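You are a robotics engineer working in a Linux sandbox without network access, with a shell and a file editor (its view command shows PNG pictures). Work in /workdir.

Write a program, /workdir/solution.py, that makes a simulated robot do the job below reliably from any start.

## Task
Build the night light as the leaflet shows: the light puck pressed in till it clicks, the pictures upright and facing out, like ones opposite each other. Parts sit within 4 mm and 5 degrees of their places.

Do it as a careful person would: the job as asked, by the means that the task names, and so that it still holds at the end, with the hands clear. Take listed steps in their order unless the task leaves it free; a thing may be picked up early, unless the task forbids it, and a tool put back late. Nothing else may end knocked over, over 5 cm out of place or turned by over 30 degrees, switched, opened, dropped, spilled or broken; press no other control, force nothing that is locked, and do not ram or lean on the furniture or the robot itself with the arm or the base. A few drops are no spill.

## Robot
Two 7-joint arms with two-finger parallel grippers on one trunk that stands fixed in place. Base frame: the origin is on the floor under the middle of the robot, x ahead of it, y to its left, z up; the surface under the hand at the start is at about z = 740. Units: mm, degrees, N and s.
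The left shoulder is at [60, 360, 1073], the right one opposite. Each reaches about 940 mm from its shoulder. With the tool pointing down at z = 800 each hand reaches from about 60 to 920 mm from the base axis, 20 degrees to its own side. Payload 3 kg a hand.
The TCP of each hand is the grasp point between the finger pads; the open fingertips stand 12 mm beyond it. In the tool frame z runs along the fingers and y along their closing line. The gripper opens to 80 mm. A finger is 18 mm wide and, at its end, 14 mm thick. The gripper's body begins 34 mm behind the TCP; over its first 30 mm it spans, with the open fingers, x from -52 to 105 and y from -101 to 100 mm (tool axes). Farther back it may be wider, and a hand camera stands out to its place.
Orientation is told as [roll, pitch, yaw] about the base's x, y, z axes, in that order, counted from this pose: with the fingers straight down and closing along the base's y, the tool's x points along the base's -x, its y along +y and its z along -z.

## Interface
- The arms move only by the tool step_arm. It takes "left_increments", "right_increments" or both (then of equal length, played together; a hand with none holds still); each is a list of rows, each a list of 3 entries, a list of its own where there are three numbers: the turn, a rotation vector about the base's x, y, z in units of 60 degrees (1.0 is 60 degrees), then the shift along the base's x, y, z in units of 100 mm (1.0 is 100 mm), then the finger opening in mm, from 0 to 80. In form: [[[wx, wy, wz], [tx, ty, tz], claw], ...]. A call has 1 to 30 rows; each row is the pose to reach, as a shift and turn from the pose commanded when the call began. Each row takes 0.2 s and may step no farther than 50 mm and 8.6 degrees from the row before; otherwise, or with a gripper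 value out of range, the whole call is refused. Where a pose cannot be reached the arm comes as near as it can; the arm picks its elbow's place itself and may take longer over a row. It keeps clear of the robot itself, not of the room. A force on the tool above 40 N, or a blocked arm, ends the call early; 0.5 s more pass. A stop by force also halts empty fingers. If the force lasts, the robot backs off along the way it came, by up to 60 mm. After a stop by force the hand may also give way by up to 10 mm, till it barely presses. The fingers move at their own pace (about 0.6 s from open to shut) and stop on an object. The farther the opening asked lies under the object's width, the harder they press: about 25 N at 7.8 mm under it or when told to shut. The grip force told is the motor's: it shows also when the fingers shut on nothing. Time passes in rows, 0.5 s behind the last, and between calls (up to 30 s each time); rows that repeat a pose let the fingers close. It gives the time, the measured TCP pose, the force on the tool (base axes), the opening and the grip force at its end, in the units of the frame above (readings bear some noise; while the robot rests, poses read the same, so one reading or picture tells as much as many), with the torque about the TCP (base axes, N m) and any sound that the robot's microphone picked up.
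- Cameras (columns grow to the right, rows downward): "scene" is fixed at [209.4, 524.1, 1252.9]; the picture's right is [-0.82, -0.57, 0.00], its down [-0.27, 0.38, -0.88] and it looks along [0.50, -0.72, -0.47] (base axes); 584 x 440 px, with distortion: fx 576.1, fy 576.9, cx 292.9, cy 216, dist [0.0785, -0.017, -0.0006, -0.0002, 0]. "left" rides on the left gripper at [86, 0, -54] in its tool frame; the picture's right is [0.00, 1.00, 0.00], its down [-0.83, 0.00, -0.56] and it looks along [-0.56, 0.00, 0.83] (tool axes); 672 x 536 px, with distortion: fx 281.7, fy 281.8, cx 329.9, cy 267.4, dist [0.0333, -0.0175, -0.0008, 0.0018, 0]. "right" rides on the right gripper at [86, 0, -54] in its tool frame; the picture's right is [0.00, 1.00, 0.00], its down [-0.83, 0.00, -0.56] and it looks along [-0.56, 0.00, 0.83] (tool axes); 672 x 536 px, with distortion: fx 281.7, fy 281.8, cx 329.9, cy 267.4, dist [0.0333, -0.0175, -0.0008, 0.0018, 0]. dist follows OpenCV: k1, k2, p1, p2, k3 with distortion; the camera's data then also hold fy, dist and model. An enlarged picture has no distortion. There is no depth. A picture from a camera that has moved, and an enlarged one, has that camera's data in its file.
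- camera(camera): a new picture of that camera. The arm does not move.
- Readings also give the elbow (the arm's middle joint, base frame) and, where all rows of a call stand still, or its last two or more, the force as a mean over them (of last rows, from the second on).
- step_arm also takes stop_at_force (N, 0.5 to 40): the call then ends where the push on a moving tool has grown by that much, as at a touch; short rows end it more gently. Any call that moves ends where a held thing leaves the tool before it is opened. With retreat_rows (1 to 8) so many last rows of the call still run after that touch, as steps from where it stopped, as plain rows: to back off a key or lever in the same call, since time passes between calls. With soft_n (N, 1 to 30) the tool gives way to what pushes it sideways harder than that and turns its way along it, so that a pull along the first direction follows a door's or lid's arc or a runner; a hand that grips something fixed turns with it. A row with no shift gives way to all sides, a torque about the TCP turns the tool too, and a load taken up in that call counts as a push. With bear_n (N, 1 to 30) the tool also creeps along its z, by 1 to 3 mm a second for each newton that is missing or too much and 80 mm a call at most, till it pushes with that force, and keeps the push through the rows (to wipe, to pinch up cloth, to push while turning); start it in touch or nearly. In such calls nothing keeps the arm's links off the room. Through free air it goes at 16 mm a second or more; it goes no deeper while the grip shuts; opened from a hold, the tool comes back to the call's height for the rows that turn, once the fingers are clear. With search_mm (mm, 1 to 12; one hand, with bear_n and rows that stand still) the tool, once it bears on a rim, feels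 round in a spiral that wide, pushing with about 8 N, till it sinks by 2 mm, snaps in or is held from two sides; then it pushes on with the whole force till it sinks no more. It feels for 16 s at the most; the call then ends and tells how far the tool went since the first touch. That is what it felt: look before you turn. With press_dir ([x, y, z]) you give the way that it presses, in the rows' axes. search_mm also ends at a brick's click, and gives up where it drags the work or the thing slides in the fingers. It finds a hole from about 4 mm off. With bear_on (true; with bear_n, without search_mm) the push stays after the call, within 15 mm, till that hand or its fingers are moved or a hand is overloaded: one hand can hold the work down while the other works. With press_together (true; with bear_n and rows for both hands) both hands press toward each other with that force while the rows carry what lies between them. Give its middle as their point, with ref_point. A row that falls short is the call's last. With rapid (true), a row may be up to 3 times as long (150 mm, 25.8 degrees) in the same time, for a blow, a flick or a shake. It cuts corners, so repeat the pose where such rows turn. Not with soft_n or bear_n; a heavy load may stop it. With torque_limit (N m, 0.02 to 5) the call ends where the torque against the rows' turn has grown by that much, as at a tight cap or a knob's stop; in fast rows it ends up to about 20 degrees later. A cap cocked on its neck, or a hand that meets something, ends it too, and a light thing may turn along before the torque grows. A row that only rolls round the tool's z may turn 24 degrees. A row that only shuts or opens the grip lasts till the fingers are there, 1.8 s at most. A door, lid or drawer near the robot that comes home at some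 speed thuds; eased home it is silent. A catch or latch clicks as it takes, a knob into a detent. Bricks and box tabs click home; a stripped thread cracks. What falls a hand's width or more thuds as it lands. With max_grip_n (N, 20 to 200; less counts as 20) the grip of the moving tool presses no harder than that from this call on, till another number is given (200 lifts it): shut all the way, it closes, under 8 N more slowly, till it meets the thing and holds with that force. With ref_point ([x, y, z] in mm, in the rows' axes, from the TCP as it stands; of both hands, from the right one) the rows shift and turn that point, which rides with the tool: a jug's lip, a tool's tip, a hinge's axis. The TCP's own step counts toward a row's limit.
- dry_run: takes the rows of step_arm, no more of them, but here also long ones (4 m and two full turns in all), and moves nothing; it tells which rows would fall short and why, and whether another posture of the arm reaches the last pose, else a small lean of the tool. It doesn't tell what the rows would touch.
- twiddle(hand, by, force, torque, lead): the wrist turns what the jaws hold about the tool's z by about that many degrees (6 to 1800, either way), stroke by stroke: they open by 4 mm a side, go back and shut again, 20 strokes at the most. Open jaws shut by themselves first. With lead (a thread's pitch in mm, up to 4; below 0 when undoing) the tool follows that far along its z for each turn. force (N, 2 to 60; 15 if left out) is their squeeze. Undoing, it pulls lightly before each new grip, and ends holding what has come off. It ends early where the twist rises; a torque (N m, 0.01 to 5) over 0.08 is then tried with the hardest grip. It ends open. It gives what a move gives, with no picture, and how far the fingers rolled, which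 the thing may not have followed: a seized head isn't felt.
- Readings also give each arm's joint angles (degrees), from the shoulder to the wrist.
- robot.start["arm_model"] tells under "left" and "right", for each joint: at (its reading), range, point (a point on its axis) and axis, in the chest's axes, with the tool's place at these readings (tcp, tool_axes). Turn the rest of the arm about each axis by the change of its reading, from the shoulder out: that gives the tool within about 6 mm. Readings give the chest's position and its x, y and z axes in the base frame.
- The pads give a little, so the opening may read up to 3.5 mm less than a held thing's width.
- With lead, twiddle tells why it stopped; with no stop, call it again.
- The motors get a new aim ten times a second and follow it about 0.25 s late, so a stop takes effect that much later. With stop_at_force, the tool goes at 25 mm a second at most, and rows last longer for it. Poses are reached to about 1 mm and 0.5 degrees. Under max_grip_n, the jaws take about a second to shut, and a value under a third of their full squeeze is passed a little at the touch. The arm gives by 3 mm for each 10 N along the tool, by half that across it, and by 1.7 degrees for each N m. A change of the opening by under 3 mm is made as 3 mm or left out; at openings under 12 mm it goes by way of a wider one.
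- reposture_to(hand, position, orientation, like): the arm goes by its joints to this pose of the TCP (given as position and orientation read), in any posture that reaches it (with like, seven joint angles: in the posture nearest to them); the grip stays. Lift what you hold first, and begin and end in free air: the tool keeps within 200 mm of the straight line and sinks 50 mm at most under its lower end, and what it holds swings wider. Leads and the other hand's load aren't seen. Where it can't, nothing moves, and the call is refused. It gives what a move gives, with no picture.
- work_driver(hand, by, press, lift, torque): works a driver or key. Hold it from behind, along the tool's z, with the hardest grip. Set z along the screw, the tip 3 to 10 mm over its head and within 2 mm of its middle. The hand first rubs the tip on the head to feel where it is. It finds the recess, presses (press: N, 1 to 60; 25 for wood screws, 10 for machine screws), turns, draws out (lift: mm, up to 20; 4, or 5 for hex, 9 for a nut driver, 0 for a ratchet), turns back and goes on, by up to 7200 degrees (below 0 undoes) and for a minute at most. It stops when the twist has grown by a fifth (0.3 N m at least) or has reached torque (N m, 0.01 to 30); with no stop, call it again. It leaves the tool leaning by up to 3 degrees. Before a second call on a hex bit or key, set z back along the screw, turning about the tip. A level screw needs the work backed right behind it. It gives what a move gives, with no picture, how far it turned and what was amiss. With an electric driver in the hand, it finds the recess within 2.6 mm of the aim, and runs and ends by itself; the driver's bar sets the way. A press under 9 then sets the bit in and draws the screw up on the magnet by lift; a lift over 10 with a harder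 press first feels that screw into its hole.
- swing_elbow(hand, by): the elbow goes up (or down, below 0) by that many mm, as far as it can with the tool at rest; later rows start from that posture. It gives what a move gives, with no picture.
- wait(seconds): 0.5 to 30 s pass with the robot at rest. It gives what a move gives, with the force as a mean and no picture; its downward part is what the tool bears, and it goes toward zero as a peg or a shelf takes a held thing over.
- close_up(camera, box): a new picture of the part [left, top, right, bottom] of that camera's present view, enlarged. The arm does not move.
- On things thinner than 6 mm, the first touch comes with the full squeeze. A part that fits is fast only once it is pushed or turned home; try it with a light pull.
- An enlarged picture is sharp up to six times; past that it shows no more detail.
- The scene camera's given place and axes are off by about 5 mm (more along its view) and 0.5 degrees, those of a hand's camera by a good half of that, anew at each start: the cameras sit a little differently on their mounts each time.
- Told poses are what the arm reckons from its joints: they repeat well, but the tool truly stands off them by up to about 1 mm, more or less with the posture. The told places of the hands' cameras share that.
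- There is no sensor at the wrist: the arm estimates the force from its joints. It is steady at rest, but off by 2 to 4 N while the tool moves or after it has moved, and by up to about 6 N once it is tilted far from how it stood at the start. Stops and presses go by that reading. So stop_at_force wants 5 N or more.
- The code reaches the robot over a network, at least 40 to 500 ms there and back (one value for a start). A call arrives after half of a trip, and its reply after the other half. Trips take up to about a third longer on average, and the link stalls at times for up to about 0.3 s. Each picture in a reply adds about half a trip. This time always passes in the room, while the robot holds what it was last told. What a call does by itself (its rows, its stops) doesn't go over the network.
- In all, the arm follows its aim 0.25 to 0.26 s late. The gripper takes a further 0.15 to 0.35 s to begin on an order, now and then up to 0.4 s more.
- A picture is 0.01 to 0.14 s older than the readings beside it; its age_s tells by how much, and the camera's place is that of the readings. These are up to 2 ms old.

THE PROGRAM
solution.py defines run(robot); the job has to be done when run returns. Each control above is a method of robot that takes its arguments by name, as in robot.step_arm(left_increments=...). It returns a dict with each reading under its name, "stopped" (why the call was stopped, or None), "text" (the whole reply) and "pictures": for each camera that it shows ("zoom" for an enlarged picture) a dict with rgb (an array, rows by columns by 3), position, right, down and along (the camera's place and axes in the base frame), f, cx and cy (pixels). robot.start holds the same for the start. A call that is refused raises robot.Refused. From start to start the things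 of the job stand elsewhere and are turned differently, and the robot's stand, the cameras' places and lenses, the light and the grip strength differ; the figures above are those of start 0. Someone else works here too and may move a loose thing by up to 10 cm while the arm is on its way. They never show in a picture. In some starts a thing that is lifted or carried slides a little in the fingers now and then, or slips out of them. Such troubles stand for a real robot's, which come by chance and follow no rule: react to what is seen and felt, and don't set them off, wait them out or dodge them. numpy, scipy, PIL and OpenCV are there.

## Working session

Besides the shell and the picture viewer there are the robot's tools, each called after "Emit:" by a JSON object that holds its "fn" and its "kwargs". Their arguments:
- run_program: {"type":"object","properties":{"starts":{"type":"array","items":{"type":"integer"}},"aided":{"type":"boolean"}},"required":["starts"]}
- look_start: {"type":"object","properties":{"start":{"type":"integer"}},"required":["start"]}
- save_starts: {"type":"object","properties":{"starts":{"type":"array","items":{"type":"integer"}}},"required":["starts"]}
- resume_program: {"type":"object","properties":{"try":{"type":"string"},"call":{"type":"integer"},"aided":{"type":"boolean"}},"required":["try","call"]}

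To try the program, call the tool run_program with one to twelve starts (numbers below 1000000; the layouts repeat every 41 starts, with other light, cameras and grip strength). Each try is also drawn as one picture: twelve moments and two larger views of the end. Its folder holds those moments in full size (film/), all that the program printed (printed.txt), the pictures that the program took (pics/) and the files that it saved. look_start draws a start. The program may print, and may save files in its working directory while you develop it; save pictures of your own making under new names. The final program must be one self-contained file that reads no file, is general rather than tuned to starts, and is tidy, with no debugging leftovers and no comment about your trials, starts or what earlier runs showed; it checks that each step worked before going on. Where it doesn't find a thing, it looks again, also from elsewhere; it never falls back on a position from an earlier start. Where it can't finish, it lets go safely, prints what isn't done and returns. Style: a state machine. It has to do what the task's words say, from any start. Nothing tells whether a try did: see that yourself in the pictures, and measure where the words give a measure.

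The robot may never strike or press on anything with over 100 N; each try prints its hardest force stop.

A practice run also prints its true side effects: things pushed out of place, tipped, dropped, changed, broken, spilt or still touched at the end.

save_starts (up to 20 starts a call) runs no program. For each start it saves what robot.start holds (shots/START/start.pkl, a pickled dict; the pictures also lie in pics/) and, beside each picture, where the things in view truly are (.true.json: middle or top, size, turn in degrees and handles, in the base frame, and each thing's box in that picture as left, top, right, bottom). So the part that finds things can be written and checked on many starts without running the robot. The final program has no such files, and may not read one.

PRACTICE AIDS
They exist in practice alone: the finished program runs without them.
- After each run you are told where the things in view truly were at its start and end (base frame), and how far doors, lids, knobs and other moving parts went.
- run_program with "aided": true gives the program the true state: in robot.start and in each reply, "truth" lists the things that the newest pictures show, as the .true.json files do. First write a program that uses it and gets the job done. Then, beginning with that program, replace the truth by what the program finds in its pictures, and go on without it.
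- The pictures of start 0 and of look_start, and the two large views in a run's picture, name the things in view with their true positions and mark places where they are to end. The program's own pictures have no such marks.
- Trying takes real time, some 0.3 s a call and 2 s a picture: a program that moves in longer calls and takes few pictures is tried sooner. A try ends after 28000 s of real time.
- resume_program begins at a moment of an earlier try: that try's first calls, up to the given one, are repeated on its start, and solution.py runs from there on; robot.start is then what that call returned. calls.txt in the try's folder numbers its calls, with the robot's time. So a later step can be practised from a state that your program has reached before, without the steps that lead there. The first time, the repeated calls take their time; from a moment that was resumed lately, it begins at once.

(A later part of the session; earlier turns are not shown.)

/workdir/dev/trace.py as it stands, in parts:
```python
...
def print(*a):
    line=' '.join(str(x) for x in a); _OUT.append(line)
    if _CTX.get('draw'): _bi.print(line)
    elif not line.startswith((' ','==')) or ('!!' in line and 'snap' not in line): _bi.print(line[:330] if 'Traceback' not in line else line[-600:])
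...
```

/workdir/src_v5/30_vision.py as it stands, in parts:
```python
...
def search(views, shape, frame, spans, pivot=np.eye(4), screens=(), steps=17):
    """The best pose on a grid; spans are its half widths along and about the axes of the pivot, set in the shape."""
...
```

View /tmp/m.png

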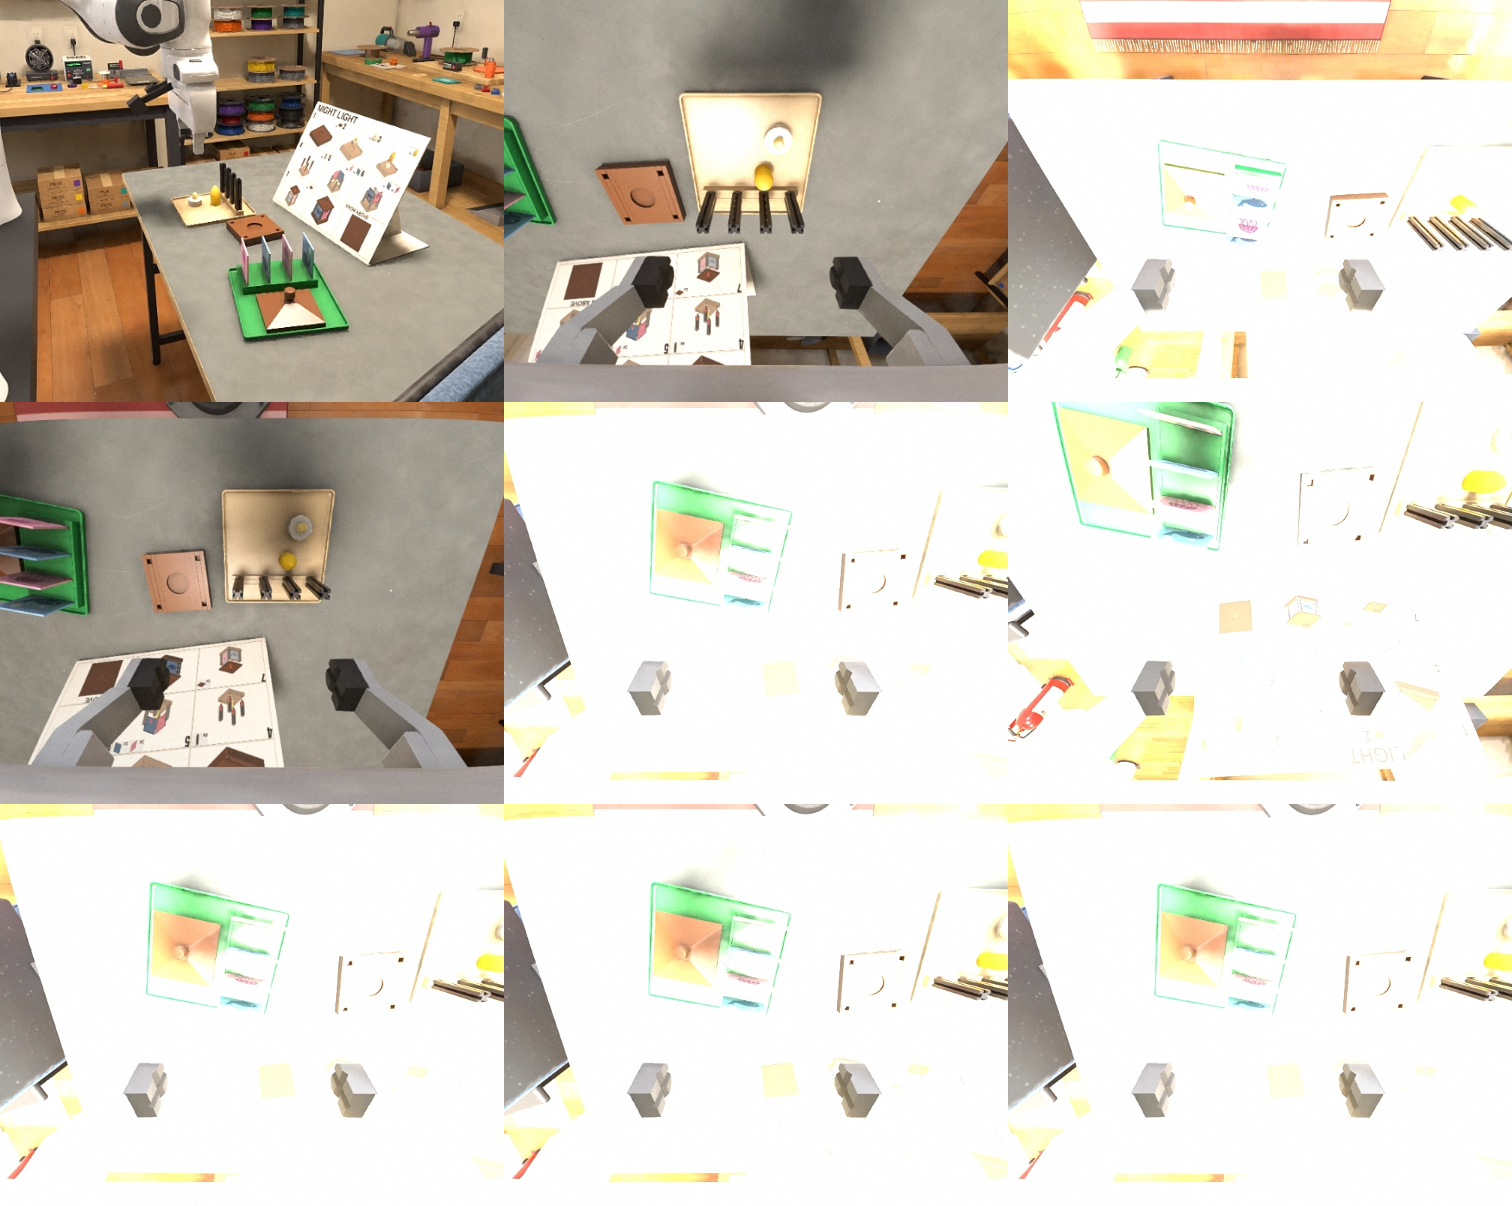

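```bash
cd /workdir && ls shots | tr '\n' ' ' | cut -c1-900; echo; cat > dev/expo.py <<'EOF'
import cv2,glob,numpy as np,re,os
seen={}
for d in sorted(glob.glob('runs/*_start*'))+sorted(glob.glob('shots/*')):
    m=re.search(r'(?:start|shots/)(\d+)',d)
    if not m: continue
    s=int(m.group(1))
    if s in seen: continue
    row=[]
    for c in ('left','right','scene'):
        f=glob.glob(d+'/pics/000_%s.png'%c)
        if not f: break
        im=cv2.imread(f[0]); sub=im[60:330]
        row+= [int(np.median(sub[...,1])), round(float((sub.max(axis=2)>=250).mean()),2)]
    else: seen[s]=row
print(len(seen))
for i,c in ((0,'left'),(2,'right'),(4,'scene')):
    v=sorted((r[i],r[i+1],s) for s,r in seen.items())
    print(c,'low',v[:6],'high',v[-10:])
EOF
python3 dev/expo.py
```

```text
0 1 10 11 12 13 14 15 16 17 18 19 2 3 4 5 6 7 8 9 

153
left low [(76, 0.0, 218), (86, 0.0, 254), (90, 0.0, 52), (92, 0.0, 213), (94, 0.0, 131), (95, 0.0, 257)] high [(167, 0.07, 58), (168, 0.07, 130), (169, 0.06, 210), (170, 0.11, 220), (173, 0.06, 292), (173, 0.1, 123), (174, 0.06, 24), (174, 0.08, 253), (178, 0.06, 127), (187, 0.07, 288)]
right low [(74, 0.0, 45), (80, 0.0, 206), (82, 0.01, 68), (83, 0.0, 213), (83, 0.02, 257), (85, 0.0, 42)] high [(162, 0.02, 247), (163, 0.04, 343), (165, 0.02, 147), (167, 0.02, 123), (174, 0.05, 205), (175, 0.05, 171), (178, 0.04, 139), (184, 0.06, 208), (196, 0.02, 264), (254, 0.88, 105)]
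scene low [(90, 0.0, 299), (96, 0.0, 259), (97, 0.0, 2), (97, 0.01, 218), (98, 0.0, 295), (99, 0.0, 258)] high [(148, 0.08, 212), (149, 0.06, 62), (152, 0.09, 217), (152, 0.15, 164), (156, 0.14, 175), (157, 0.08, 8), (167, 0.09, 14), (167, 0.14, 247), (167, 0.16, 168), (171, 0.15, 124)]
```

Emit:
{"fn": "save_starts", "kwargs": {"starts": [1048,1089,1130,1171,1212,1253,1294,1335,1376,1417,1025,1026,1027,1028,1029,1030,1031,1032,1033,1034]}}

```text
shots/1048: start.pkl, pics/000_scene.true.json, pics/000_right.true.json, pics/000_left.true.json
shots/1089: start.pkl, pics/000_scene.true.json, pics/000_right.true.json, pics/000_left.true.json
shots/1130: start.pkl, pics/000_scene.true.json, pics/000_right.true.json, pics/000_left.true.json
shots/1171: start.pkl, pics/000_scene.true.json, pics/000_right.true.json, pics/000_left.true.json
shots/1212: start.pkl, pics/000_scene.true.json, pics/000_right.true.json, pics/000_left.true.json
shots/1253: start.pkl, pics/000_scene.true.json, pics/000_right.true.json, pics/000_left.true.json
shots/1294: start.pkl, pics/000_scene.true.json, pics/000_right.true.json, pics/000_left.true.json
shots/1335: start.pkl, pics/000_scene.true.json, pics/000_right.true.json, pics/000_left.true.json
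shots/1376: start.pkl, pics/000_scene.true.json, pics/000_right.true.json, pics/000_left.true.json
shots/1417: start.pkl, pics/000_scene.true.json, pics/000_right.true.json, pics/000_left.true.json
shots/1025: start.pkl, pics/000_scene.true.json, pics/000_right.true.json, pics/000_left.true.json
shots/1026: start.pkl, pics/000_scene.true.json, pics/000_right.true.json, pics/000_left.true.json
shots/1027: start.pkl, pics/000_scene.true.json, pics/000_right.true.json, pics/000_left.true.json
shots/1028: start.pkl, pics/000_scene.true.json, pics/000_right.true.json, pics/000_left.true.json
shots/1029: start.pkl, pics/000_scene.true.json, pics/000_right.true.json, pics/000_left.true.json
shots/1030: start.pkl, pics/000_scene.true.json, pics/000_right.true.json, pics/000_left.true.json
shots/1031: start.pkl, pics/000_scene.true.json, pics/000_right.true.json, pics/000_left.true.json
shots/1032: start.pkl, pics/000_scene.true.json, pics/000_right.true.json, pics/000_left.true.json
shots/1033: start.pkl, pics/000_scene.true.json, pics/000_right.true.json, pics/000_left.true.json
shots/1034: start.pkl, pics/000_scene.true.json, pics/000_right.true.json, pics/000_left.true.json
```

```bash
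cd /workdir && python3 dev/expo.py && python3 -c "
import cv2,glob,numpy as np,os
ims=[]
for s in [23,64,105,1048,1089,1130,1171,1212,1253,1294,1335,1376]:
    f=(glob.glob('shots/%d/pics/000_right.png'%s)+glob.glob('runs/*_start%d/pics/000_right.png'%s))[0]
    im=cv2.resize(cv2.imread(f),(336,268)); cv2.putText(im,str(s),(5,260),0,0.8,(0,0,255),2); ims.append(im)
cv2.imwrite('/tmp/m.png',np.vstack([np.hstack(ims[i:i+4]) for i in (0,4,8)]))
"
```

```text
173
left low [(76, 0.0, 218), (86, 0.0, 254), (90, 0.0, 52), (92, 0.0, 213), (92, 0.0, 1033), (94, 0.0, 131)] high [(167, 0.07, 58), (168, 0.07, 130), (169, 0.06, 210), (170, 0.11, 220), (173, 0.06, 292), (173, 0.1, 123), (174, 0.06, 24), (174, 0.08, 253), (178, 0.06, 127), (187, 0.07, 288)]
right low [(74, 0.0, 45), (80, 0.0, 206), (82, 0.01, 68), (83, 0.0, 213), (83, 0.02, 257), (85, 0.0, 42)] high [(165, 0.02, 147), (165, 0.04, 1171), (167, 0.02, 123), (174, 0.05, 205), (175, 0.05, 171), (178, 0.04, 139), (184, 0.06, 208), (185, 0.06, 1032), (196, 0.02, 264), (254, 0.88, 105)]
scene low [(90, 0.0, 299), (96, 0.0, 259), (97, 0.0, 2), (97, 0.01, 218), (98, 0.0, 295), (99, 0.0, 258)] high [(151, 0.15, 1031), (152, 0.09, 217), (152, 0.15, 164), (156, 0.14, 175), (157, 0.08, 8), (167, 0.09, 14), (167, 0.14, 247), (167, 0.16, 168), (171, 0.15, 124), (173, 0.15, 1032)]
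```

View /tmp/m.png

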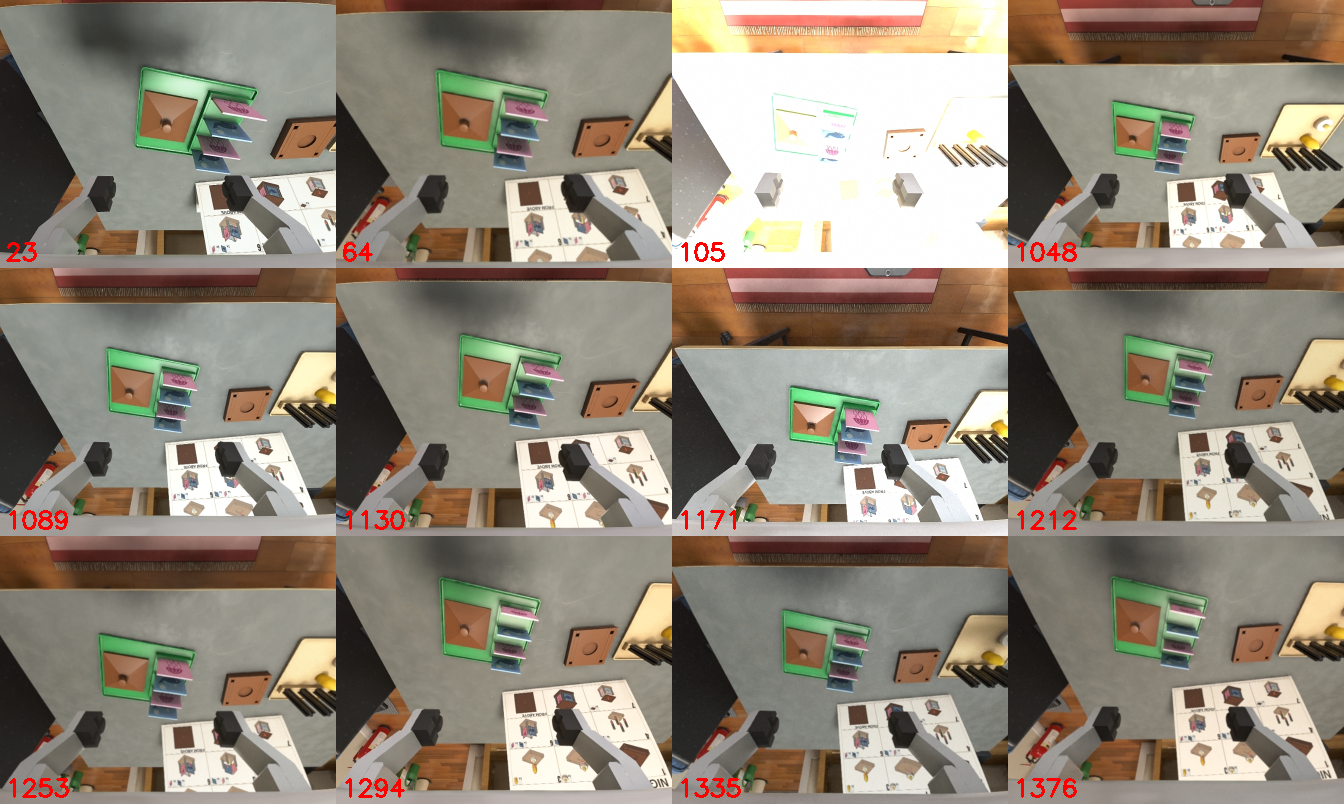

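Emit:
{"fn": "save_starts", "kwargs": {"starts": [105,1035,1036,1037,1038,1039,1040,1041,1042,1043,1044,1045,1046,1047,1049,1050,1051,1052,1053,1054]}}

```text
shots/105: start.pkl, pics/000_scene.true.json, pics/000_right.true.json, pics/000_left.true.json
shots/1035: start.pkl, pics/000_scene.true.json, pics/000_right.true.json, pics/000_left.true.json
shots/1036: start.pkl, pics/000_scene.true.json, pics/000_right.true.json, pics/000_left.true.json
shots/1037: start.pkl, pics/000_scene.true.json, pics/000_right.true.json, pics/000_left.true.json
shots/1038: start.pkl, pics/000_scene.true.json, pics/000_right.true.json, pics/000_left.true.json
shots/1039: start.pkl, pics/000_scene.true.json, pics/000_right.true.json, pics/000_left.true.json
shots/1040: start.pkl, pics/000_scene.true.json, pics/000_right.true.json, pics/000_left.true.json
shots/1041: start.pkl, pics/000_scene.true.json, pics/000_right.true.json, pics/000_left.true.json
shots/1042: start.pkl, pics/000_scene.true.json, pics/000_right.true.json, pics/000_left.true.json
shots/1043: start.pkl, pics/000_scene.true.json, pics/000_right.true.json, pics/000_left.true.json
shots/1044: start.pkl, pics/000_scene.true.json, pics/000_right.true.json, pics/000_left.true.json
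shots/1045: start.pkl, pics/000_scene.true.json, pics/000_right.true.json, pics/000_left.true.json
shots/1046: start.pkl, pics/000_scene.true.json, pics/000_right.true.json, pics/000_left.true.json
shots/1047: start.pkl, pics/000_scene.true.json, pics/000_right.true.json, pics/000_left.true.json
shots/1049: start.pkl, pics/000_scene.true.json, pics/000_right.true.json, pics/000_left.true.json
shots/1050: start.pkl, pics/000_scene.true.json, pics/000_right.true.json, pics/000_left.true.json
shots/1051: start.pkl, pics/000_scene.true.json, pics/000_right.true.json, pics/000_left.true.json
shots/1052: start.pkl, pics/000_scene.true.json, pics/000_right.true.json, pics/000_left.true.json
shots/1053: start.pkl, pics/000_scene.true.json, pics/000_right.true.json, pics/000_left.true.json
shots/1054: start.pkl, pics/000_scene.true.json, pics/000_right.true.json, pics/000_left.true.json
```

```bash
cd /workdir && python3 -c "
import cv2,numpy as np
for c in ('left','right','scene'):
    a=cv2.imread('shots/105/pics/000_%s.png'%c); b=cv2.imread('runs/035_start105/pics/000_%s.png'%c)
    print(c,a.mean(axis=(0,1)).round(),b.mean(axis=(0,1)).round(),np.abs(a.astype(int)-b).mean())
"; python3 dev/expo.py
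```

```text
left [137. 152. 162.] [137. 152. 162.] 0.0016926157900971333
right [224. 237. 245.] [224. 237. 245.] 0.0020757447879649372
scene [107. 133. 153.] [107. 133. 153.] 0.004846409298464093
192
left low [(76, 0.0, 218), (86, 0.0, 254), (89, 0.0, 1051), (90, 0.0, 52), (91, 0.0, 1037), (91, 0.02, 1046)] high [(167, 0.07, 58), (168, 0.07, 130), (169, 0.06, 210), (170, 0.11, 220), (173, 0.06, 292), (173, 0.1, 123), (174, 0.06, 24), (174, 0.08, 253), (178, 0.06, 127), (187, 0.07, 288)]
right low [(74, 0.0, 45), (80, 0.0, 206), (82, 0.01, 68), (83, 0.0, 213), (83, 0.02, 257), (85, 0.0, 42)] high [(165, 0.02, 147), (165, 0.04, 1171), (167, 0.02, 123), (174, 0.05, 205), (175, 0.05, 171), (178, 0.04, 139), (184, 0.06, 208), (185, 0.06, 1032), (196, 0.02, 264), (254, 0.88, 105)]
scene low [(90, 0.0, 299), (96, 0.0, 259), (97, 0.0, 2), (97, 0.01, 218), (98, 0.0, 295), (99, 0.0, 258)] high [(152, 0.09, 217), (152, 0.15, 164), (156, 0.14, 175), (157, 0.08, 8), (167, 0.09, 14), (167, 0.14, 247), (167, 0.16, 168), (171, 0.15, 124), (173, 0.15, 1032), (192, 0.22, 1044)]
```

Emit:
{"fn": "save_starts", "kwargs": {"starts": [4100,4101,4102,4103,4104,4105,4106,4107,4108,4109,4110,4111,4112,4113,4114,4115,4116,4117,4118,4119]}}

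```text
shots/4100: start.pkl, pics/000_scene.true.json, pics/000_right.true.json, pics/000_left.true.json
shots/4101: start.pkl, pics/000_scene.true.json, pics/000_right.true.json, pics/000_left.true.json
shots/4102: start.pkl, pics/000_scene.true.json, pics/000_right.true.json, pics/000_left.true.json
shots/4103: start.pkl, pics/000_scene.true.json, pics/000_right.true.json, pics/000_left.true.json
shots/4104: start.pkl, pics/000_scene.true.json, pics/000_right.true.json, pics/000_left.true.json
shots/4105: start.pkl, pics/000_scene.true.json, pics/000_right.true.json, pics/000_left.true.json
shots/4106: start.pkl, pics/000_scene.true.json, pics/000_right.true.json, pics/000_left.true.json
shots/4107: start.pkl, pics/000_scene.true.json, pics/000_right.true.json, pics/000_left.true.json
shots/4108: start.pkl, pics/000_scene.true.json, pics/000_right.true.json, pics/000_left.true.json
shots/4109: start.pkl, pics/000_scene.true.json, pics/000_right.true.json, pics/000_left.true.json
shots/4110: start.pkl, pics/000_scene.true.json, pics/000_right.true.json, pics/000_left.true.json
shots/4111: start.pkl, pics/000_scene.true.json, pics/000_right.true.json, pics/000_left.true.json
shots/4112: start.pkl, pics/000_scene.true.json, pics/000_right.true.json, pics/000_left.true.json
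shots/4113: start.pkl, pics/000_scene.true.json, pics/000_right.true.json, pics/000_left.true.json
shots/4114: start.pkl, pics/000_scene.true.json, pics/000_right.true.json, pics/000_left.true.json
shots/4115: start.pkl, pics/000_scene.true.json, pics/000_right.true.json, pics/000_left.true.json
shots/4116: start.pkl, pics/000_scene.true.json, pics/000_right.true.json, pics/000_left.true.json
shots/4117: start.pkl, pics/000_scene.true.json, pics/000_right.true.json, pics/000_left.true.json
shots/4118: start.pkl, pics/000_scene.true.json, pics/000_right.true.json, pics/000_left.true.json
shots/4119: start.pkl, pics/000_scene.true.json, pics/000_right.true.json, pics/000_left.true.json
```

Emit:
{"fn": "save_starts", "kwargs": {"starts": [4120,4121,4122,4123,4124,4125,4126,4127,4128,4129,4141,4142,4143,4144,4145,4146,4147,4148,4149,4150]}}

```text
shots/4120: start.pkl, pics/000_scene.true.json, pics/000_right.true.json, pics/000_left.true.json
shots/4121: start.pkl, pics/000_scene.true.json, pics/000_right.true.json, pics/000_left.true.json
shots/4122: start.pkl, pics/000_scene.true.json, pics/000_right.true.json, pics/000_left.true.json
shots/4123: start.pkl, pics/000_scene.true.json, pics/000_right.true.json, pics/000_left.true.json
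shots/4124: start.pkl, pics/000_scene.true.json, pics/000_right.true.json, pics/000_left.true.json
shots/4125: start.pkl, pics/000_scene.true.json, pics/000_right.true.json, pics/000_left.true.json
shots/4126: start.pkl, pics/000_scene.true.json, pics/000_right.true.json, pics/000_left.true.json
shots/4127: start.pkl, pics/000_scene.true.json, pics/000_right.true.json, pics/000_left.true.json
shots/4128: start.pkl, pics/000_scene.true.json, pics/000_right.true.json, pics/000_left.true.json
shots/4129: start.pkl, pics/000_scene.true.json, pics/000_right.true.json, pics/000_left.true.json
shots/4141: start.pkl, pics/000_scene.true.json, pics/000_right.true.json, pics/000_left.true.json
shots/4142: start.pkl, pics/000_scene.true.json, pics/000_right.true.json, pics/000_left.true.json
shots/4143: start.pkl, pics/000_scene.true.json, pics/000_right.true.json, pics/000_left.true.json
shots/4144: start.pkl, pics/000_scene.true.json, pics/000_right.true.json, pics/000_left.true.json
shots/4145: start.pkl, pics/000_scene.true.json, pics/000_right.true.json, pics/000_left.true.json
shots/4146: start.pkl, pics/000_scene.true.json, pics/000_right.true.json, pics/000_left.true.json
shots/4147: start.pkl, pics/000_scene.true.json, pics/000_right.true.json, pics/000_left.true.json
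shots/4148: start.pkl, pics/000_scene.true.json, pics/000_right.true.json, pics/000_left.true.json
shots/4149: start.pkl, pics/000_scene.true.json, pics/000_right.true.json, pics/000_left.true.json
shots/4150: start.pkl, pics/000_scene.true.json, pics/000_right.true.json, pics/000_left.true.json
```

Emit:
{"fn": "save_starts", "kwargs": {"starts": [4151,4152,4153,4154,4155,4156,4157,4158,4159,4160,4161,4162,4163,4164,4165,4166,4167,4168,4169,4170]}}

```text
shots/4151: start.pkl, pics/000_scene.true.json, pics/000_right.true.json, pics/000_left.true.json
shots/4152: start.pkl, pics/000_scene.true.json, pics/000_right.true.json, pics/000_left.true.json
shots/4153: start.pkl, pics/000_scene.true.json, pics/000_right.true.json, pics/000_left.true.json
shots/4154: start.pkl, pics/000_scene.true.json, pics/000_right.true.json, pics/000_left.true.json
shots/4155: start.pkl, pics/000_scene.true.json, pics/000_right.true.json, pics/000_left.true.json
shots/4156: start.pkl, pics/000_scene.true.json, pics/000_right.true.json, pics/000_left.true.json
shots/4157: start.pkl, pics/000_scene.true.json, pics/000_right.true.json, pics/000_left.true.json
shots/4158: start.pkl, pics/000_scene.true.json, pics/000_right.true.json, pics/000_left.true.json
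shots/4159: start.pkl, pics/000_scene.true.json, pics/000_right.true.json, pics/000_left.true.json
shots/4160: start.pkl, pics/000_scene.true.json, pics/000_right.true.json, pics/000_left.true.json
shots/4161: start.pkl, pics/000_scene.true.json, pics/000_right.true.json, pics/000_left.true.json
shots/4162: start.pkl, pics/000_scene.true.json, pics/000_right.true.json, pics/000_left.true.json
shots/4163: start.pkl, pics/000_scene.true.json, pics/000_right.true.json, pics/000_left.true.json
shots/4164: start.pkl, pics/000_scene.true.json, pics/000_right.true.json, pics/000_left.true.json
shots/4165: start.pkl, pics/000_scene.true.json, pics/000_right.true.json, pics/000_left.true.json
shots/4166: start.pkl, pics/000_scene.true.json, pics/000_right.true.json, pics/000_left.true.json
shots/4167: start.pkl, pics/000_scene.true.json, pics/000_right.true.json, pics/000_left.true.json
shots/4168: start.pkl, pics/000_scene.true.json, pics/000_right.true.json, pics/000_left.true.json
shots/4169: start.pkl, pics/000_scene.true.json, pics/000_right.true.json, pics/000_left.true.json
shots/4170: start.pkl, pics/000_scene.true.json, pics/000_right.true.json, pics/000_left.true.json
```

Emit:
{"fn": "save_starts", "kwargs": {"starts": [4182,4183,4184,4185,4186,4187,4188,4189,4190,4191,4192,4193,4194,4195,4196,4197,4198,4199,4200,4201]}}

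```text
shots/4182: start.pkl, pics/000_scene.true.json, pics/000_right.true.json, pics/000_left.true.json
shots/4183: start.pkl, pics/000_scene.true.json, pics/000_right.true.json, pics/000_left.true.json
shots/4184: start.pkl, pics/000_scene.true.json, pics/000_right.true.json, pics/000_left.true.json
shots/4185: start.pkl, pics/000_scene.true.json, pics/000_right.true.json, pics/000_left.true.json
shots/4186: start.pkl, pics/000_scene.true.json, pics/000_right.true.json, pics/000_left.true.json
shots/4187: start.pkl, pics/000_scene.true.json, pics/000_right.true.json, pics/000_left.true.json
shots/4188: start.pkl, pics/000_scene.true.json, pics/000_right.true.json, pics/000_left.true.json
shots/4189: start.pkl, pics/000_scene.true.json, pics/000_right.true.json, pics/000_left.true.json
shots/4190: start.pkl, pics/000_scene.true.json, pics/000_right.true.json, pics/000_left.true.json
shots/4191: start.pkl, pics/000_scene.true.json, pics/000_right.true.json, pics/000_left.true.json
shots/4192: start.pkl, pics/000_scene.true.json, pics/000_right.true.json, pics/000_left.true.json
shots/4193: start.pkl, pics/000_scene.true.json, pics/000_right.true.json, pics/000_left.true.json
shots/4194: start.pkl, pics/000_scene.true.json, pics/000_right.true.json, pics/000_left.true.json
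shots/4195: start.pkl, pics/000_scene.true.json, pics/000_right.true.json, pics/000_left.true.json
shots/4196: start.pkl, pics/000_scene.true.json, pics/000_right.true.json, pics/000_left.true.json
shots/4197: start.pkl, pics/000_scene.true.json, pics/000_right.true.json, pics/000_left.true.json
shots/4198: start.pkl, pics/000_scene.true.json, pics/000_right.true.json, pics/000_left.true.json
shots/4199: start.pkl, pics/000_scene.true.json, pics/000_right.true.json, pics/000_left.true.json
shots/4200: start.pkl, pics/000_scene.true.json, pics/000_right.true.json, pics/000_left.true.json
shots/4201: start.pkl, pics/000_scene.true.json, pics/000_right.true.json, pics/000_left.true.json
```

Emit:
{"fn": "save_starts", "kwargs": {"starts": [4202,4203,4204,4205,4206,4207,4208,4209,4210,4211,4223,4224,4225,4226,4227,4228,4229,4230,4231,4232]}}

```text
shots/4202: start.pkl, pics/000_scene.true.json, pics/000_right.true.json, pics/000_left.true.json
shots/4203: start.pkl, pics/000_scene.true.json, pics/000_right.true.json, pics/000_left.true.json
shots/4204: start.pkl, pics/000_scene.true.json, pics/000_right.true.json, pics/000_left.true.json
shots/4205: start.pkl, pics/000_scene.true.json, pics/000_right.true.json, pics/000_left.true.json
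shots/4206: start.pkl, pics/000_scene.true.json, pics/000_right.true.json, pics/000_left.true.json
shots/4207: start.pkl, pics/000_scene.true.json, pics/000_right.true.json, pics/000_left.true.json
shots/4208: start.pkl, pics/000_scene.true.json, pics/000_right.true.json, pics/000_left.true.json
shots/4209: start.pkl, pics/000_scene.true.json, pics/000_right.true.json, pics/000_left.true.json
shots/4210: start.pkl, pics/000_scene.true.json, pics/000_right.true.json, pics/000_left.true.json
shots/4211: start.pkl, pics/000_scene.true.json, pics/000_right.true.json, pics/000_left.true.json
shots/4223: start.pkl, pics/000_scene.true.json, pics/000_right.true.json, pics/000_left.true.json
shots/4224: start.pkl, pics/000_scene.true.json, pics/000_right.true.json, pics/000_left.true.json
shots/4225: start.pkl, pics/000_scene.true.json, pics/000_right.true.json, pics/000_left.true.json
shots/4226: start.pkl, pics/000_scene.true.json, pics/000_right.true.json, pics/000_left.true.json
shots/4227: start.pkl, pics/000_scene.true.json, pics/000_right.true.json, pics/000_left.true.json
shots/4228: start.pkl, pics/000_scene.true.json, pics/000_right.true.json, pics/000_left.true.json
shots/4229: start.pkl, pics/000_scene.true.json, pics/000_right.true.json, pics/000_left.true.json
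shots/4230: start.pkl, pics/000_scene.true.json, pics/000_right.true.json, pics/000_left.true.json
shots/4231: start.pkl, pics/000_scene.true.json, pics/000_right.true.json, pics/000_left.true.json
shots/4232: start.pkl, pics/000_scene.true.json, pics/000_right.true.json, pics/000_left.true.json
```

```bash
cd /workdir && python3 dev/expo.py
```

```text
292
left low [(76, 0.0, 218), (80, 0.0, 4166), (84, 0.0, 4119), (85, 0.0, 4201), (86, 0.0, 254), (89, 0.0, 1051)] high [(169, 0.06, 210), (170, 0.11, 220), (173, 0.06, 292), (173, 0.1, 123), (174, 0.06, 24), (174, 0.08, 253), (175, 0.08, 4204), (178, 0.06, 127), (187, 0.07, 288), (188, 0.06, 4224)]
right low [(68, 0.0, 4159), (68, 0.0, 4163), (68, 0.0, 4232), (74, 0.0, 45), (80, 0.0, 206), (81, 0.0, 4105)] high [(169, 0.04, 4121), (171, 0.02, 4169), (174, 0.05, 205), (175, 0.05, 171), (178, 0.04, 139), (179, 0.04, 4162), (184, 0.06, 208), (185, 0.06, 1032), (196, 0.02, 264), (254, 0.88, 105)]
scene low [(90, 0.0, 299), (94, 0.0, 4194), (96, 0.0, 259), (97, 0.0, 2), (97, 0.01, 218), (98, 0.0, 295)] high [(158, 0.2, 4146), (160, 0.18, 4206), (161, 0.13, 4109), (167, 0.09, 14), (167, 0.14, 247), (167, 0.16, 168), (171, 0.15, 124), (173, 0.15, 1032), (177, 0.13, 4161), (192, 0.22, 1044)]
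```

```bash
cd /workdir && cat build.py && ls dev && cat dev/sub.py && sed -n 1,80p dev/judge.py && cp -r src src_v6
```

```text
import glob,sys
text='\n\n'.join(open(f).read().strip('\n')+'\n' for f in sorted(glob.glob('/workdir/src/*.py')))
if len(sys.argv)>1:
    for extra in sys.argv[1:]: text+='\n\n'+open(f'/workdir/dev/{extra}.py').read()
open('/workdir/solution.py','w').write(text)
c1.py
c2.py
c3.py
cal.pkl
close_test.py
data.py
drops.py
dropset.py
e1.py
e2.py
e3.py
e4.py
e5.py
explib.py
expo.py
f1.py
f2.py
far_test.py
find_test.py
fits.py
judge.py
knocks.py
lay.py
lib.py
lie_test.py
m1.py
m2.py
m3.py
m4.py
m5.py
m6.py
m7.py
mounts.pkl
moves.py
plan_cmp.py
plan_test.py
rec.py
replay.py
seg.py
show.py
slide_test.py
slides.py
slip.py
solution_v2.py
solution_v4_clean.py
solution_v5_clean.py
steep.py
sub.py
t_face.py
trace.py
twist.py
def sub(p,*pairs):
    s=open('/workdir/'+p).read()
    for a,b in pairs:
        assert s.count(a)==1,(p,a,s.count(a))
        s=s.replace(a,b)
    open('/workdir/'+p,'w').write(s)
"""judge.py RUN...: from the recorded truth: odd places of things, and whether the lamp was built."""
import sys,pickle,numpy as np,re,os
for d in sys.argv[1:]:
    if not os.path.exists(d+'/log.pkl'): print('##',d,'no log'); continue
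    st,log=pickle.load(open(d+'/log.pkl','rb'))
    home=[x for x in st.get('truth') or []]; said=set(); out=[]; base=None; hands={}; last={}
    for i,(n,k,r) in enumerate(log):
        for s in('left','right'):
            if s+'_position' in r: hands[s]=np.array(r[s+'_position'])
        tr=[x for x in r.get('truth') or [] if 'tilt' in x]
        for x in tr:
            if x['name']=='lamp base': base=x
        for x in tr:
            c=np.array(x['centre'])
            if any(y['name']==x['name'] and np.linalg.norm(c-y['centre'])<3 for y in home): continue
            if i<6 and sum(y['name']==x['name'] for y in home)<{'lamp post':4,'whale panel':2,'jellyfish panel':2}.get(x['name'],1): home.append(x); continue
            if any(np.linalg.norm(t-c)<62 for t in hands.values()) and (x.get('tilt',0)<6): continue
            if x is not base and base and np.linalg.norm(c[:2]-base['centre'][:2])<66 and x.get('tilt',0)<4: continue
            key=(x['name'],*np.round(c/12),x.get('tilt',0)//6)
            if key not in said:
                said.add(key); out.append(f"[{i+1}] {x['name']} {c.astype(int).tolist()} yaw {x['yaw']:.0f} tilt {x.get('tilt',0)}")
        if tr: last=tr
    heard=[f"{i+1}:{r['heard']}" for i,(n,k,r) in enumerate(log) if r.get('heard')]
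    verdict='?'
    if last and base:
        a=np.radians(base['yaw']);R=np.array([[np.cos(a),np.sin(a)],[-np.sin(a),np.cos(a)]]);bad=[];pan=[]
        for x in last:
            p=R@(np.array(x['centre'][:2])-base['centre'][:2]);z=x['foot_top_z'][0];nm=x['name'];dy=(x['yaw']-base['yaw']+45)%90-45
            if 'tray' in nm or x is base: continue
            q,zz,y={'light puck':(p,754,0),'yellow diffuser':(p,772,0),'lamp roof':(p,838,dy),'lamp post':(abs(p)-44,747,dy)}.get(nm,(np.sort(abs(p))-(0,44),760,dy))
            if np.linalg.norm(q)>2.5 or abs(z-zz)>(0.5 if 'puck' in nm else 1.5) or abs(y)>3 or x.get('tilt',0)>2: bad.append((nm,q.round(1).tolist(),z,round(y),x.get('tilt',0)))
            if 'panel' in nm:
                pan.append((nm,p)); o=np.degrees(np.arctan2(x['centre'][1]-base['centre'][1],x['centre'][0]-base['centre'][0]))
                if abs((x['yaw']-o-90+180)%360-180)>10: bad.append((nm,'faces in'))
        for nm in('whale panel','jellyfish panel'):
            if np.linalg.norm(sum(p for n,p in pan if n==nm))>6: bad.append((nm,'not opposite'))
        verdict=('OK' if not bad else f'BAD {bad}')+f' ({len(last)} seen)'
    states=re.findall(r'^== (\w+)',open(d+'/trace.txt').read(),re.M)
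    extra={s:states.count(s) for s in sorted(set(states)) if states.count(s)>({'next_part':12,'make_room':2}.get(s,11 if s in('locate','grasp','carry','align','insert','check') else 1 if s in('survey','press','finish','inspect') else 0))}
    print('##',d[5:],verdict,heard[:6],'calls',len(log),'t',log[-1][2].get('clock'),extra or '')
    for o in out[:7]: print('     ',o)
```

```bash
cd /workdir && for f in dev/trace*.py dev/twist*.py; do echo "== $f"; cat $f; done; cat dev/rec.py
```

```text
== dev/trace.py
# ---- development only ----
import pickle as _pk, time as _tm, traceback as _tb
np.set_printoptions(precision=2, suppress=True, linewidth=220)
import builtins as _bi
_OUT=[];_SUM=[]
def print(*a):
    line=' '.join(str(x) for x in a); _OUT.append(line)
    if _CTX.get('draw'): _bi.print(line)
    elif not line.startswith((' ','==')) or ('!!' in line and 'snap' not in line): _bi.print(line[:330] if 'Traceback' not in line else line[-600:])
_LOG=[]; _CTX={'n':0,'truth':None,'job':None,'ims':[]}
class _Rec:
    def __init__(s,robot): s._r=robot; s.start=robot.start; s.Refused=robot.Refused
    def __getattr__(s,name):
        def call(**kw):
            r=getattr(s._r,name)(**kw); _CTX['n']+=1
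            slim={k:v for k,v in r.items() if k!='pictures'}
            slim['pictures']={k:{a:b for a,b in p.items() if a!='rgb'} for k,p in (r.get('pictures') or {}).items()}
            _LOG.append((name,kw,slim))
            if r.get('truth'): _CTX['truth']=r['truth']
            if name=='dry_run': print('    dry',r['text'][:400].replace('\n',' | '))
            elif name not in('camera','close_up'):
                side='left' if 'left_increments' in kw or kw.get('hand')=='left' else 'right'
                opts={k:v for k,v in kw.items() if 'incr' not in k}
                tag='!!' if (r.get('stopped') and 'as much as was asked' not in r['stopped']) or r.get('heard') else '  '
                print(f"  {tag}[{_CTX['n']}] {side[0]}",np.array(r.get(side+'_position',0)),np.array(r.get(side+'_orientation',0)),'F',np.array(r.get(side+'_force',0)),'o',r.get(side+'_opening'),r.get(side+'_grasp_force'),opts or '',(r.get('stopped') or '')[:150],r.get('heard') or '', 'q',np.round(r.get(side+'_joint angles',[0])).astype(int))
            return r
        return call
_NAMES={id(v):k for k,v in list(globals().items()) if isinstance(v,Shape)}
_refine=refine
def refine(views,shape,frame,doubt,pivot=np.eye(4),screens=(),*a,**kw):
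    f,s=_refine(views,shape,frame,doubt,pivot,screens,*a,**kw)
    f0=_CTX.pop('f0',frame)
    print(f"    fit[{_CTX['n']}] {_NAMES.get(id(shape),'pads')} at {f[:3,3]} yaw {yaw_of(f):.1f} lean {turn_between(upright((0,0,0),yaw_of(f)),f)[:2]} moved {(f-f0)[:3,3]} {turn_between(f0,f)} support {s:.2f}")
    if _CTX.get('draw'):
        for k,v in enumerate(views):
            im=np.clip(v.rgb*130,0,255).astype(np.uint8); e=Edges(v,shape,f,1,screens)
            if e.count:
                for p in np.rint(e.pixels).astype(int): im[p[1],p[0]:p[0]+2]=(255,0,0); im[p[1]+1,p[0]:p[0]+2]=(0,255,0)
            cv2.putText(im,f"{_CTX['n']} {_NAMES.get(id(shape))} {s:.2f}",(4,20),0,.7,(255,255,0),2)
            cv2.imwrite(f"{_CTX['draw']}/fit{_CTX['n']:03d}_{len(_CTX['ims'])%10}.jpg",im[...,::-1]); _CTX['ims'].append(0)
    return f,s
_search=search
def search(views,shape,frame,*a,**kw):
    _CTX.setdefault('f0',frame); return _search(views,shape,frame,*a,**kw)
def _wrap(name):
    m=getattr(Job,name)
    def w(self,*a):
        _CTX['job']=self
        print(f"== {name} {self.part.name if self.part else ''} [{_CTX['n']}] cpu {_tm.process_time()-_CTX['t0']:.0f}")
        out=m(self,*a)
        if name=='insert' : print('   short',round(self.hand.tool[2,3]-(self.seat@inverse(self.hold))[2,3],1))
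        return out
    setattr(Job,name,w)
for _s in State:
    if hasattr(Job,_s.name.lower()): _wrap(_s.name.lower())
_shows=Job.shows
def _sh(self,part,tool):
    v=_shows(self,part,tool); print(f"    shows {part.name} {v:.2f}"); return v
Job.shows=_sh
_run=run
def run(robot):
    _CTX['t0']=_tm.process_time()
    try: _run(_Rec(robot))
    except Exception: print(_tb.format_exc())
    finally:
        st={k:v for k,v in robot.start.items() if k!='pictures'}; st['pictures']={k:{a:b for a,b in p.items() if a!='rgb'} for k,p in robot.start['pictures'].items()}
        if not _CTX.get('draw'):
            _pk.dump((st,_LOG),open('log.pkl','wb')); open('trace.txt','w').write('\n'.join(_OUT)+'\n')
== dev/twist.py
# ---- development only: takes the wrist for turned over after the slide ----
def _np(self):
    self.hand.rise_to(940); self.hand.twisted=True
    self.travel(self.hand,tool_pose((600,200*self.hand.sign,1000)))
    return State.WITHDRAW
Job.next_part=_np
"""Loads a try's recorded pictures as Views, with the calibration worked out again."""
import sys,pickle,glob,cv2,numpy as np,types
def module():
    text='\n\n'.join(open(f).read() for f in sorted(glob.glob(__import__('os').environ.get('SRC','/workdir/src')+'/*.py')))
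    m=types.ModuleType('sol');sys.modules['sol']=m;exec(compile(text,'sol','exec'),m.__dict__);return m
S=module();np.set_printoptions(precision=2,suppress=True,linewidth=200)
class Rec:
    def __init__(s,run):
        s.start,s.log=pickle.load(open(run+'/log.pkl','rb'));s.Refused=Exception;s.run=run
        files=sorted((f for f in glob.glob(run+'/pics/*.png') if '/000_' not in f),key=lambda f:int(f.split('/')[-1].split('_')[0]))
        s.files={}
        for i,(n,k,r) in enumerate(s.log):
            for p in r['pictures']: s.files[i+1]=files.pop(0)
        for k,p in s.start['pictures'].items(): p['rgb']=cv2.imread(f'{run}/pics/000_{k}.png')[...,::-1].copy()
        s.job=S.Job(s)
        for side,h in s.job.hands.items():
            s.n=next(i+1 for i,(n,k,r) in enumerate(s.log) if n=='camera' and k['camera']==side); s.sync(s.n); h.calibrate()
    def sync(s,n):
        for h in s.job.hands.values():
            r=next((r for _,_,r in s.log[:n][::-1] if h.side+'_position' in r),s.start); h.read(r)
    def camera(s,**kw):
        r=s.log[s.n-1][2]; return {'pictures':{k:dict(p,rgb=cv2.imread(s.files[s.n])[...,::-1].copy()) for k,p in r['pictures'].items()}}
    def view(s,n):
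        s.n=n;s.sync(n);h=s.job.hands[s.log[n-1][1]['camera']];pic=list(s.camera()['pictures'].values())[0]
        return S.View(pic,h.tool@h.mount,h.white,[(S.gripper_shape(round(h.opening)),h.tool,0.4)]+[(*x,3.0) for x in s.job.other(h).shapes()])
    def truth(s,n,name): return [x for x in s.log[n-1][2]['truth'] if name in x['name']]
    def fits(s,state,shape):
        import re;st=''
        for l in open(s.run+'/trace.txt'):
            if l.startswith('=='): st=l[3:]
            m=re.match(r'\s+fit\[(\d+)\] (\w+) at \[(.*?)\] yaw (\S+)',l)
            if m and st.startswith(state) and m.group(2)==shape: yield int(m.group(1)),S.upright(np.array(m.group(3).split(),float),float(m.group(4)))
def draw(view,items):
    im=np.clip(view.rgb*140,0,255).astype(np.uint8)
    for shape,frame,*scr in items:
        e=S.Edges(view,shape,frame,1,scr[0] if scr else ())
        if e.count:
            for p in np.rint(e.pixels).astype(int): im[p[1],p[0]:p[0]+2]=(255,0,0); im[p[1]+1,p[0]:p[0]+2]=(0,255,0)
    return im
def sheet(ims,name,cols=3,scale=1):
    ims=[cv2.resize(i,None,fx=scale,fy=scale,interpolation=cv2.INTER_AREA) for i in ims]
    h=max(i.shape[0] for i in ims);w=max(i.shape[1] for i in ims)
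    W=np.zeros((h*((len(ims)+cols-1)//cols),w*cols,3),np.uint8)
    for k,i in enumerate(ims): W[h*(k//cols):h*(k//cols)+i.shape[0],w*(k%cols):w*(k%cols)+i.shape[1]]=i
    cv2.imwrite('/workdir/pics/'+name,W[...,::-1])
```

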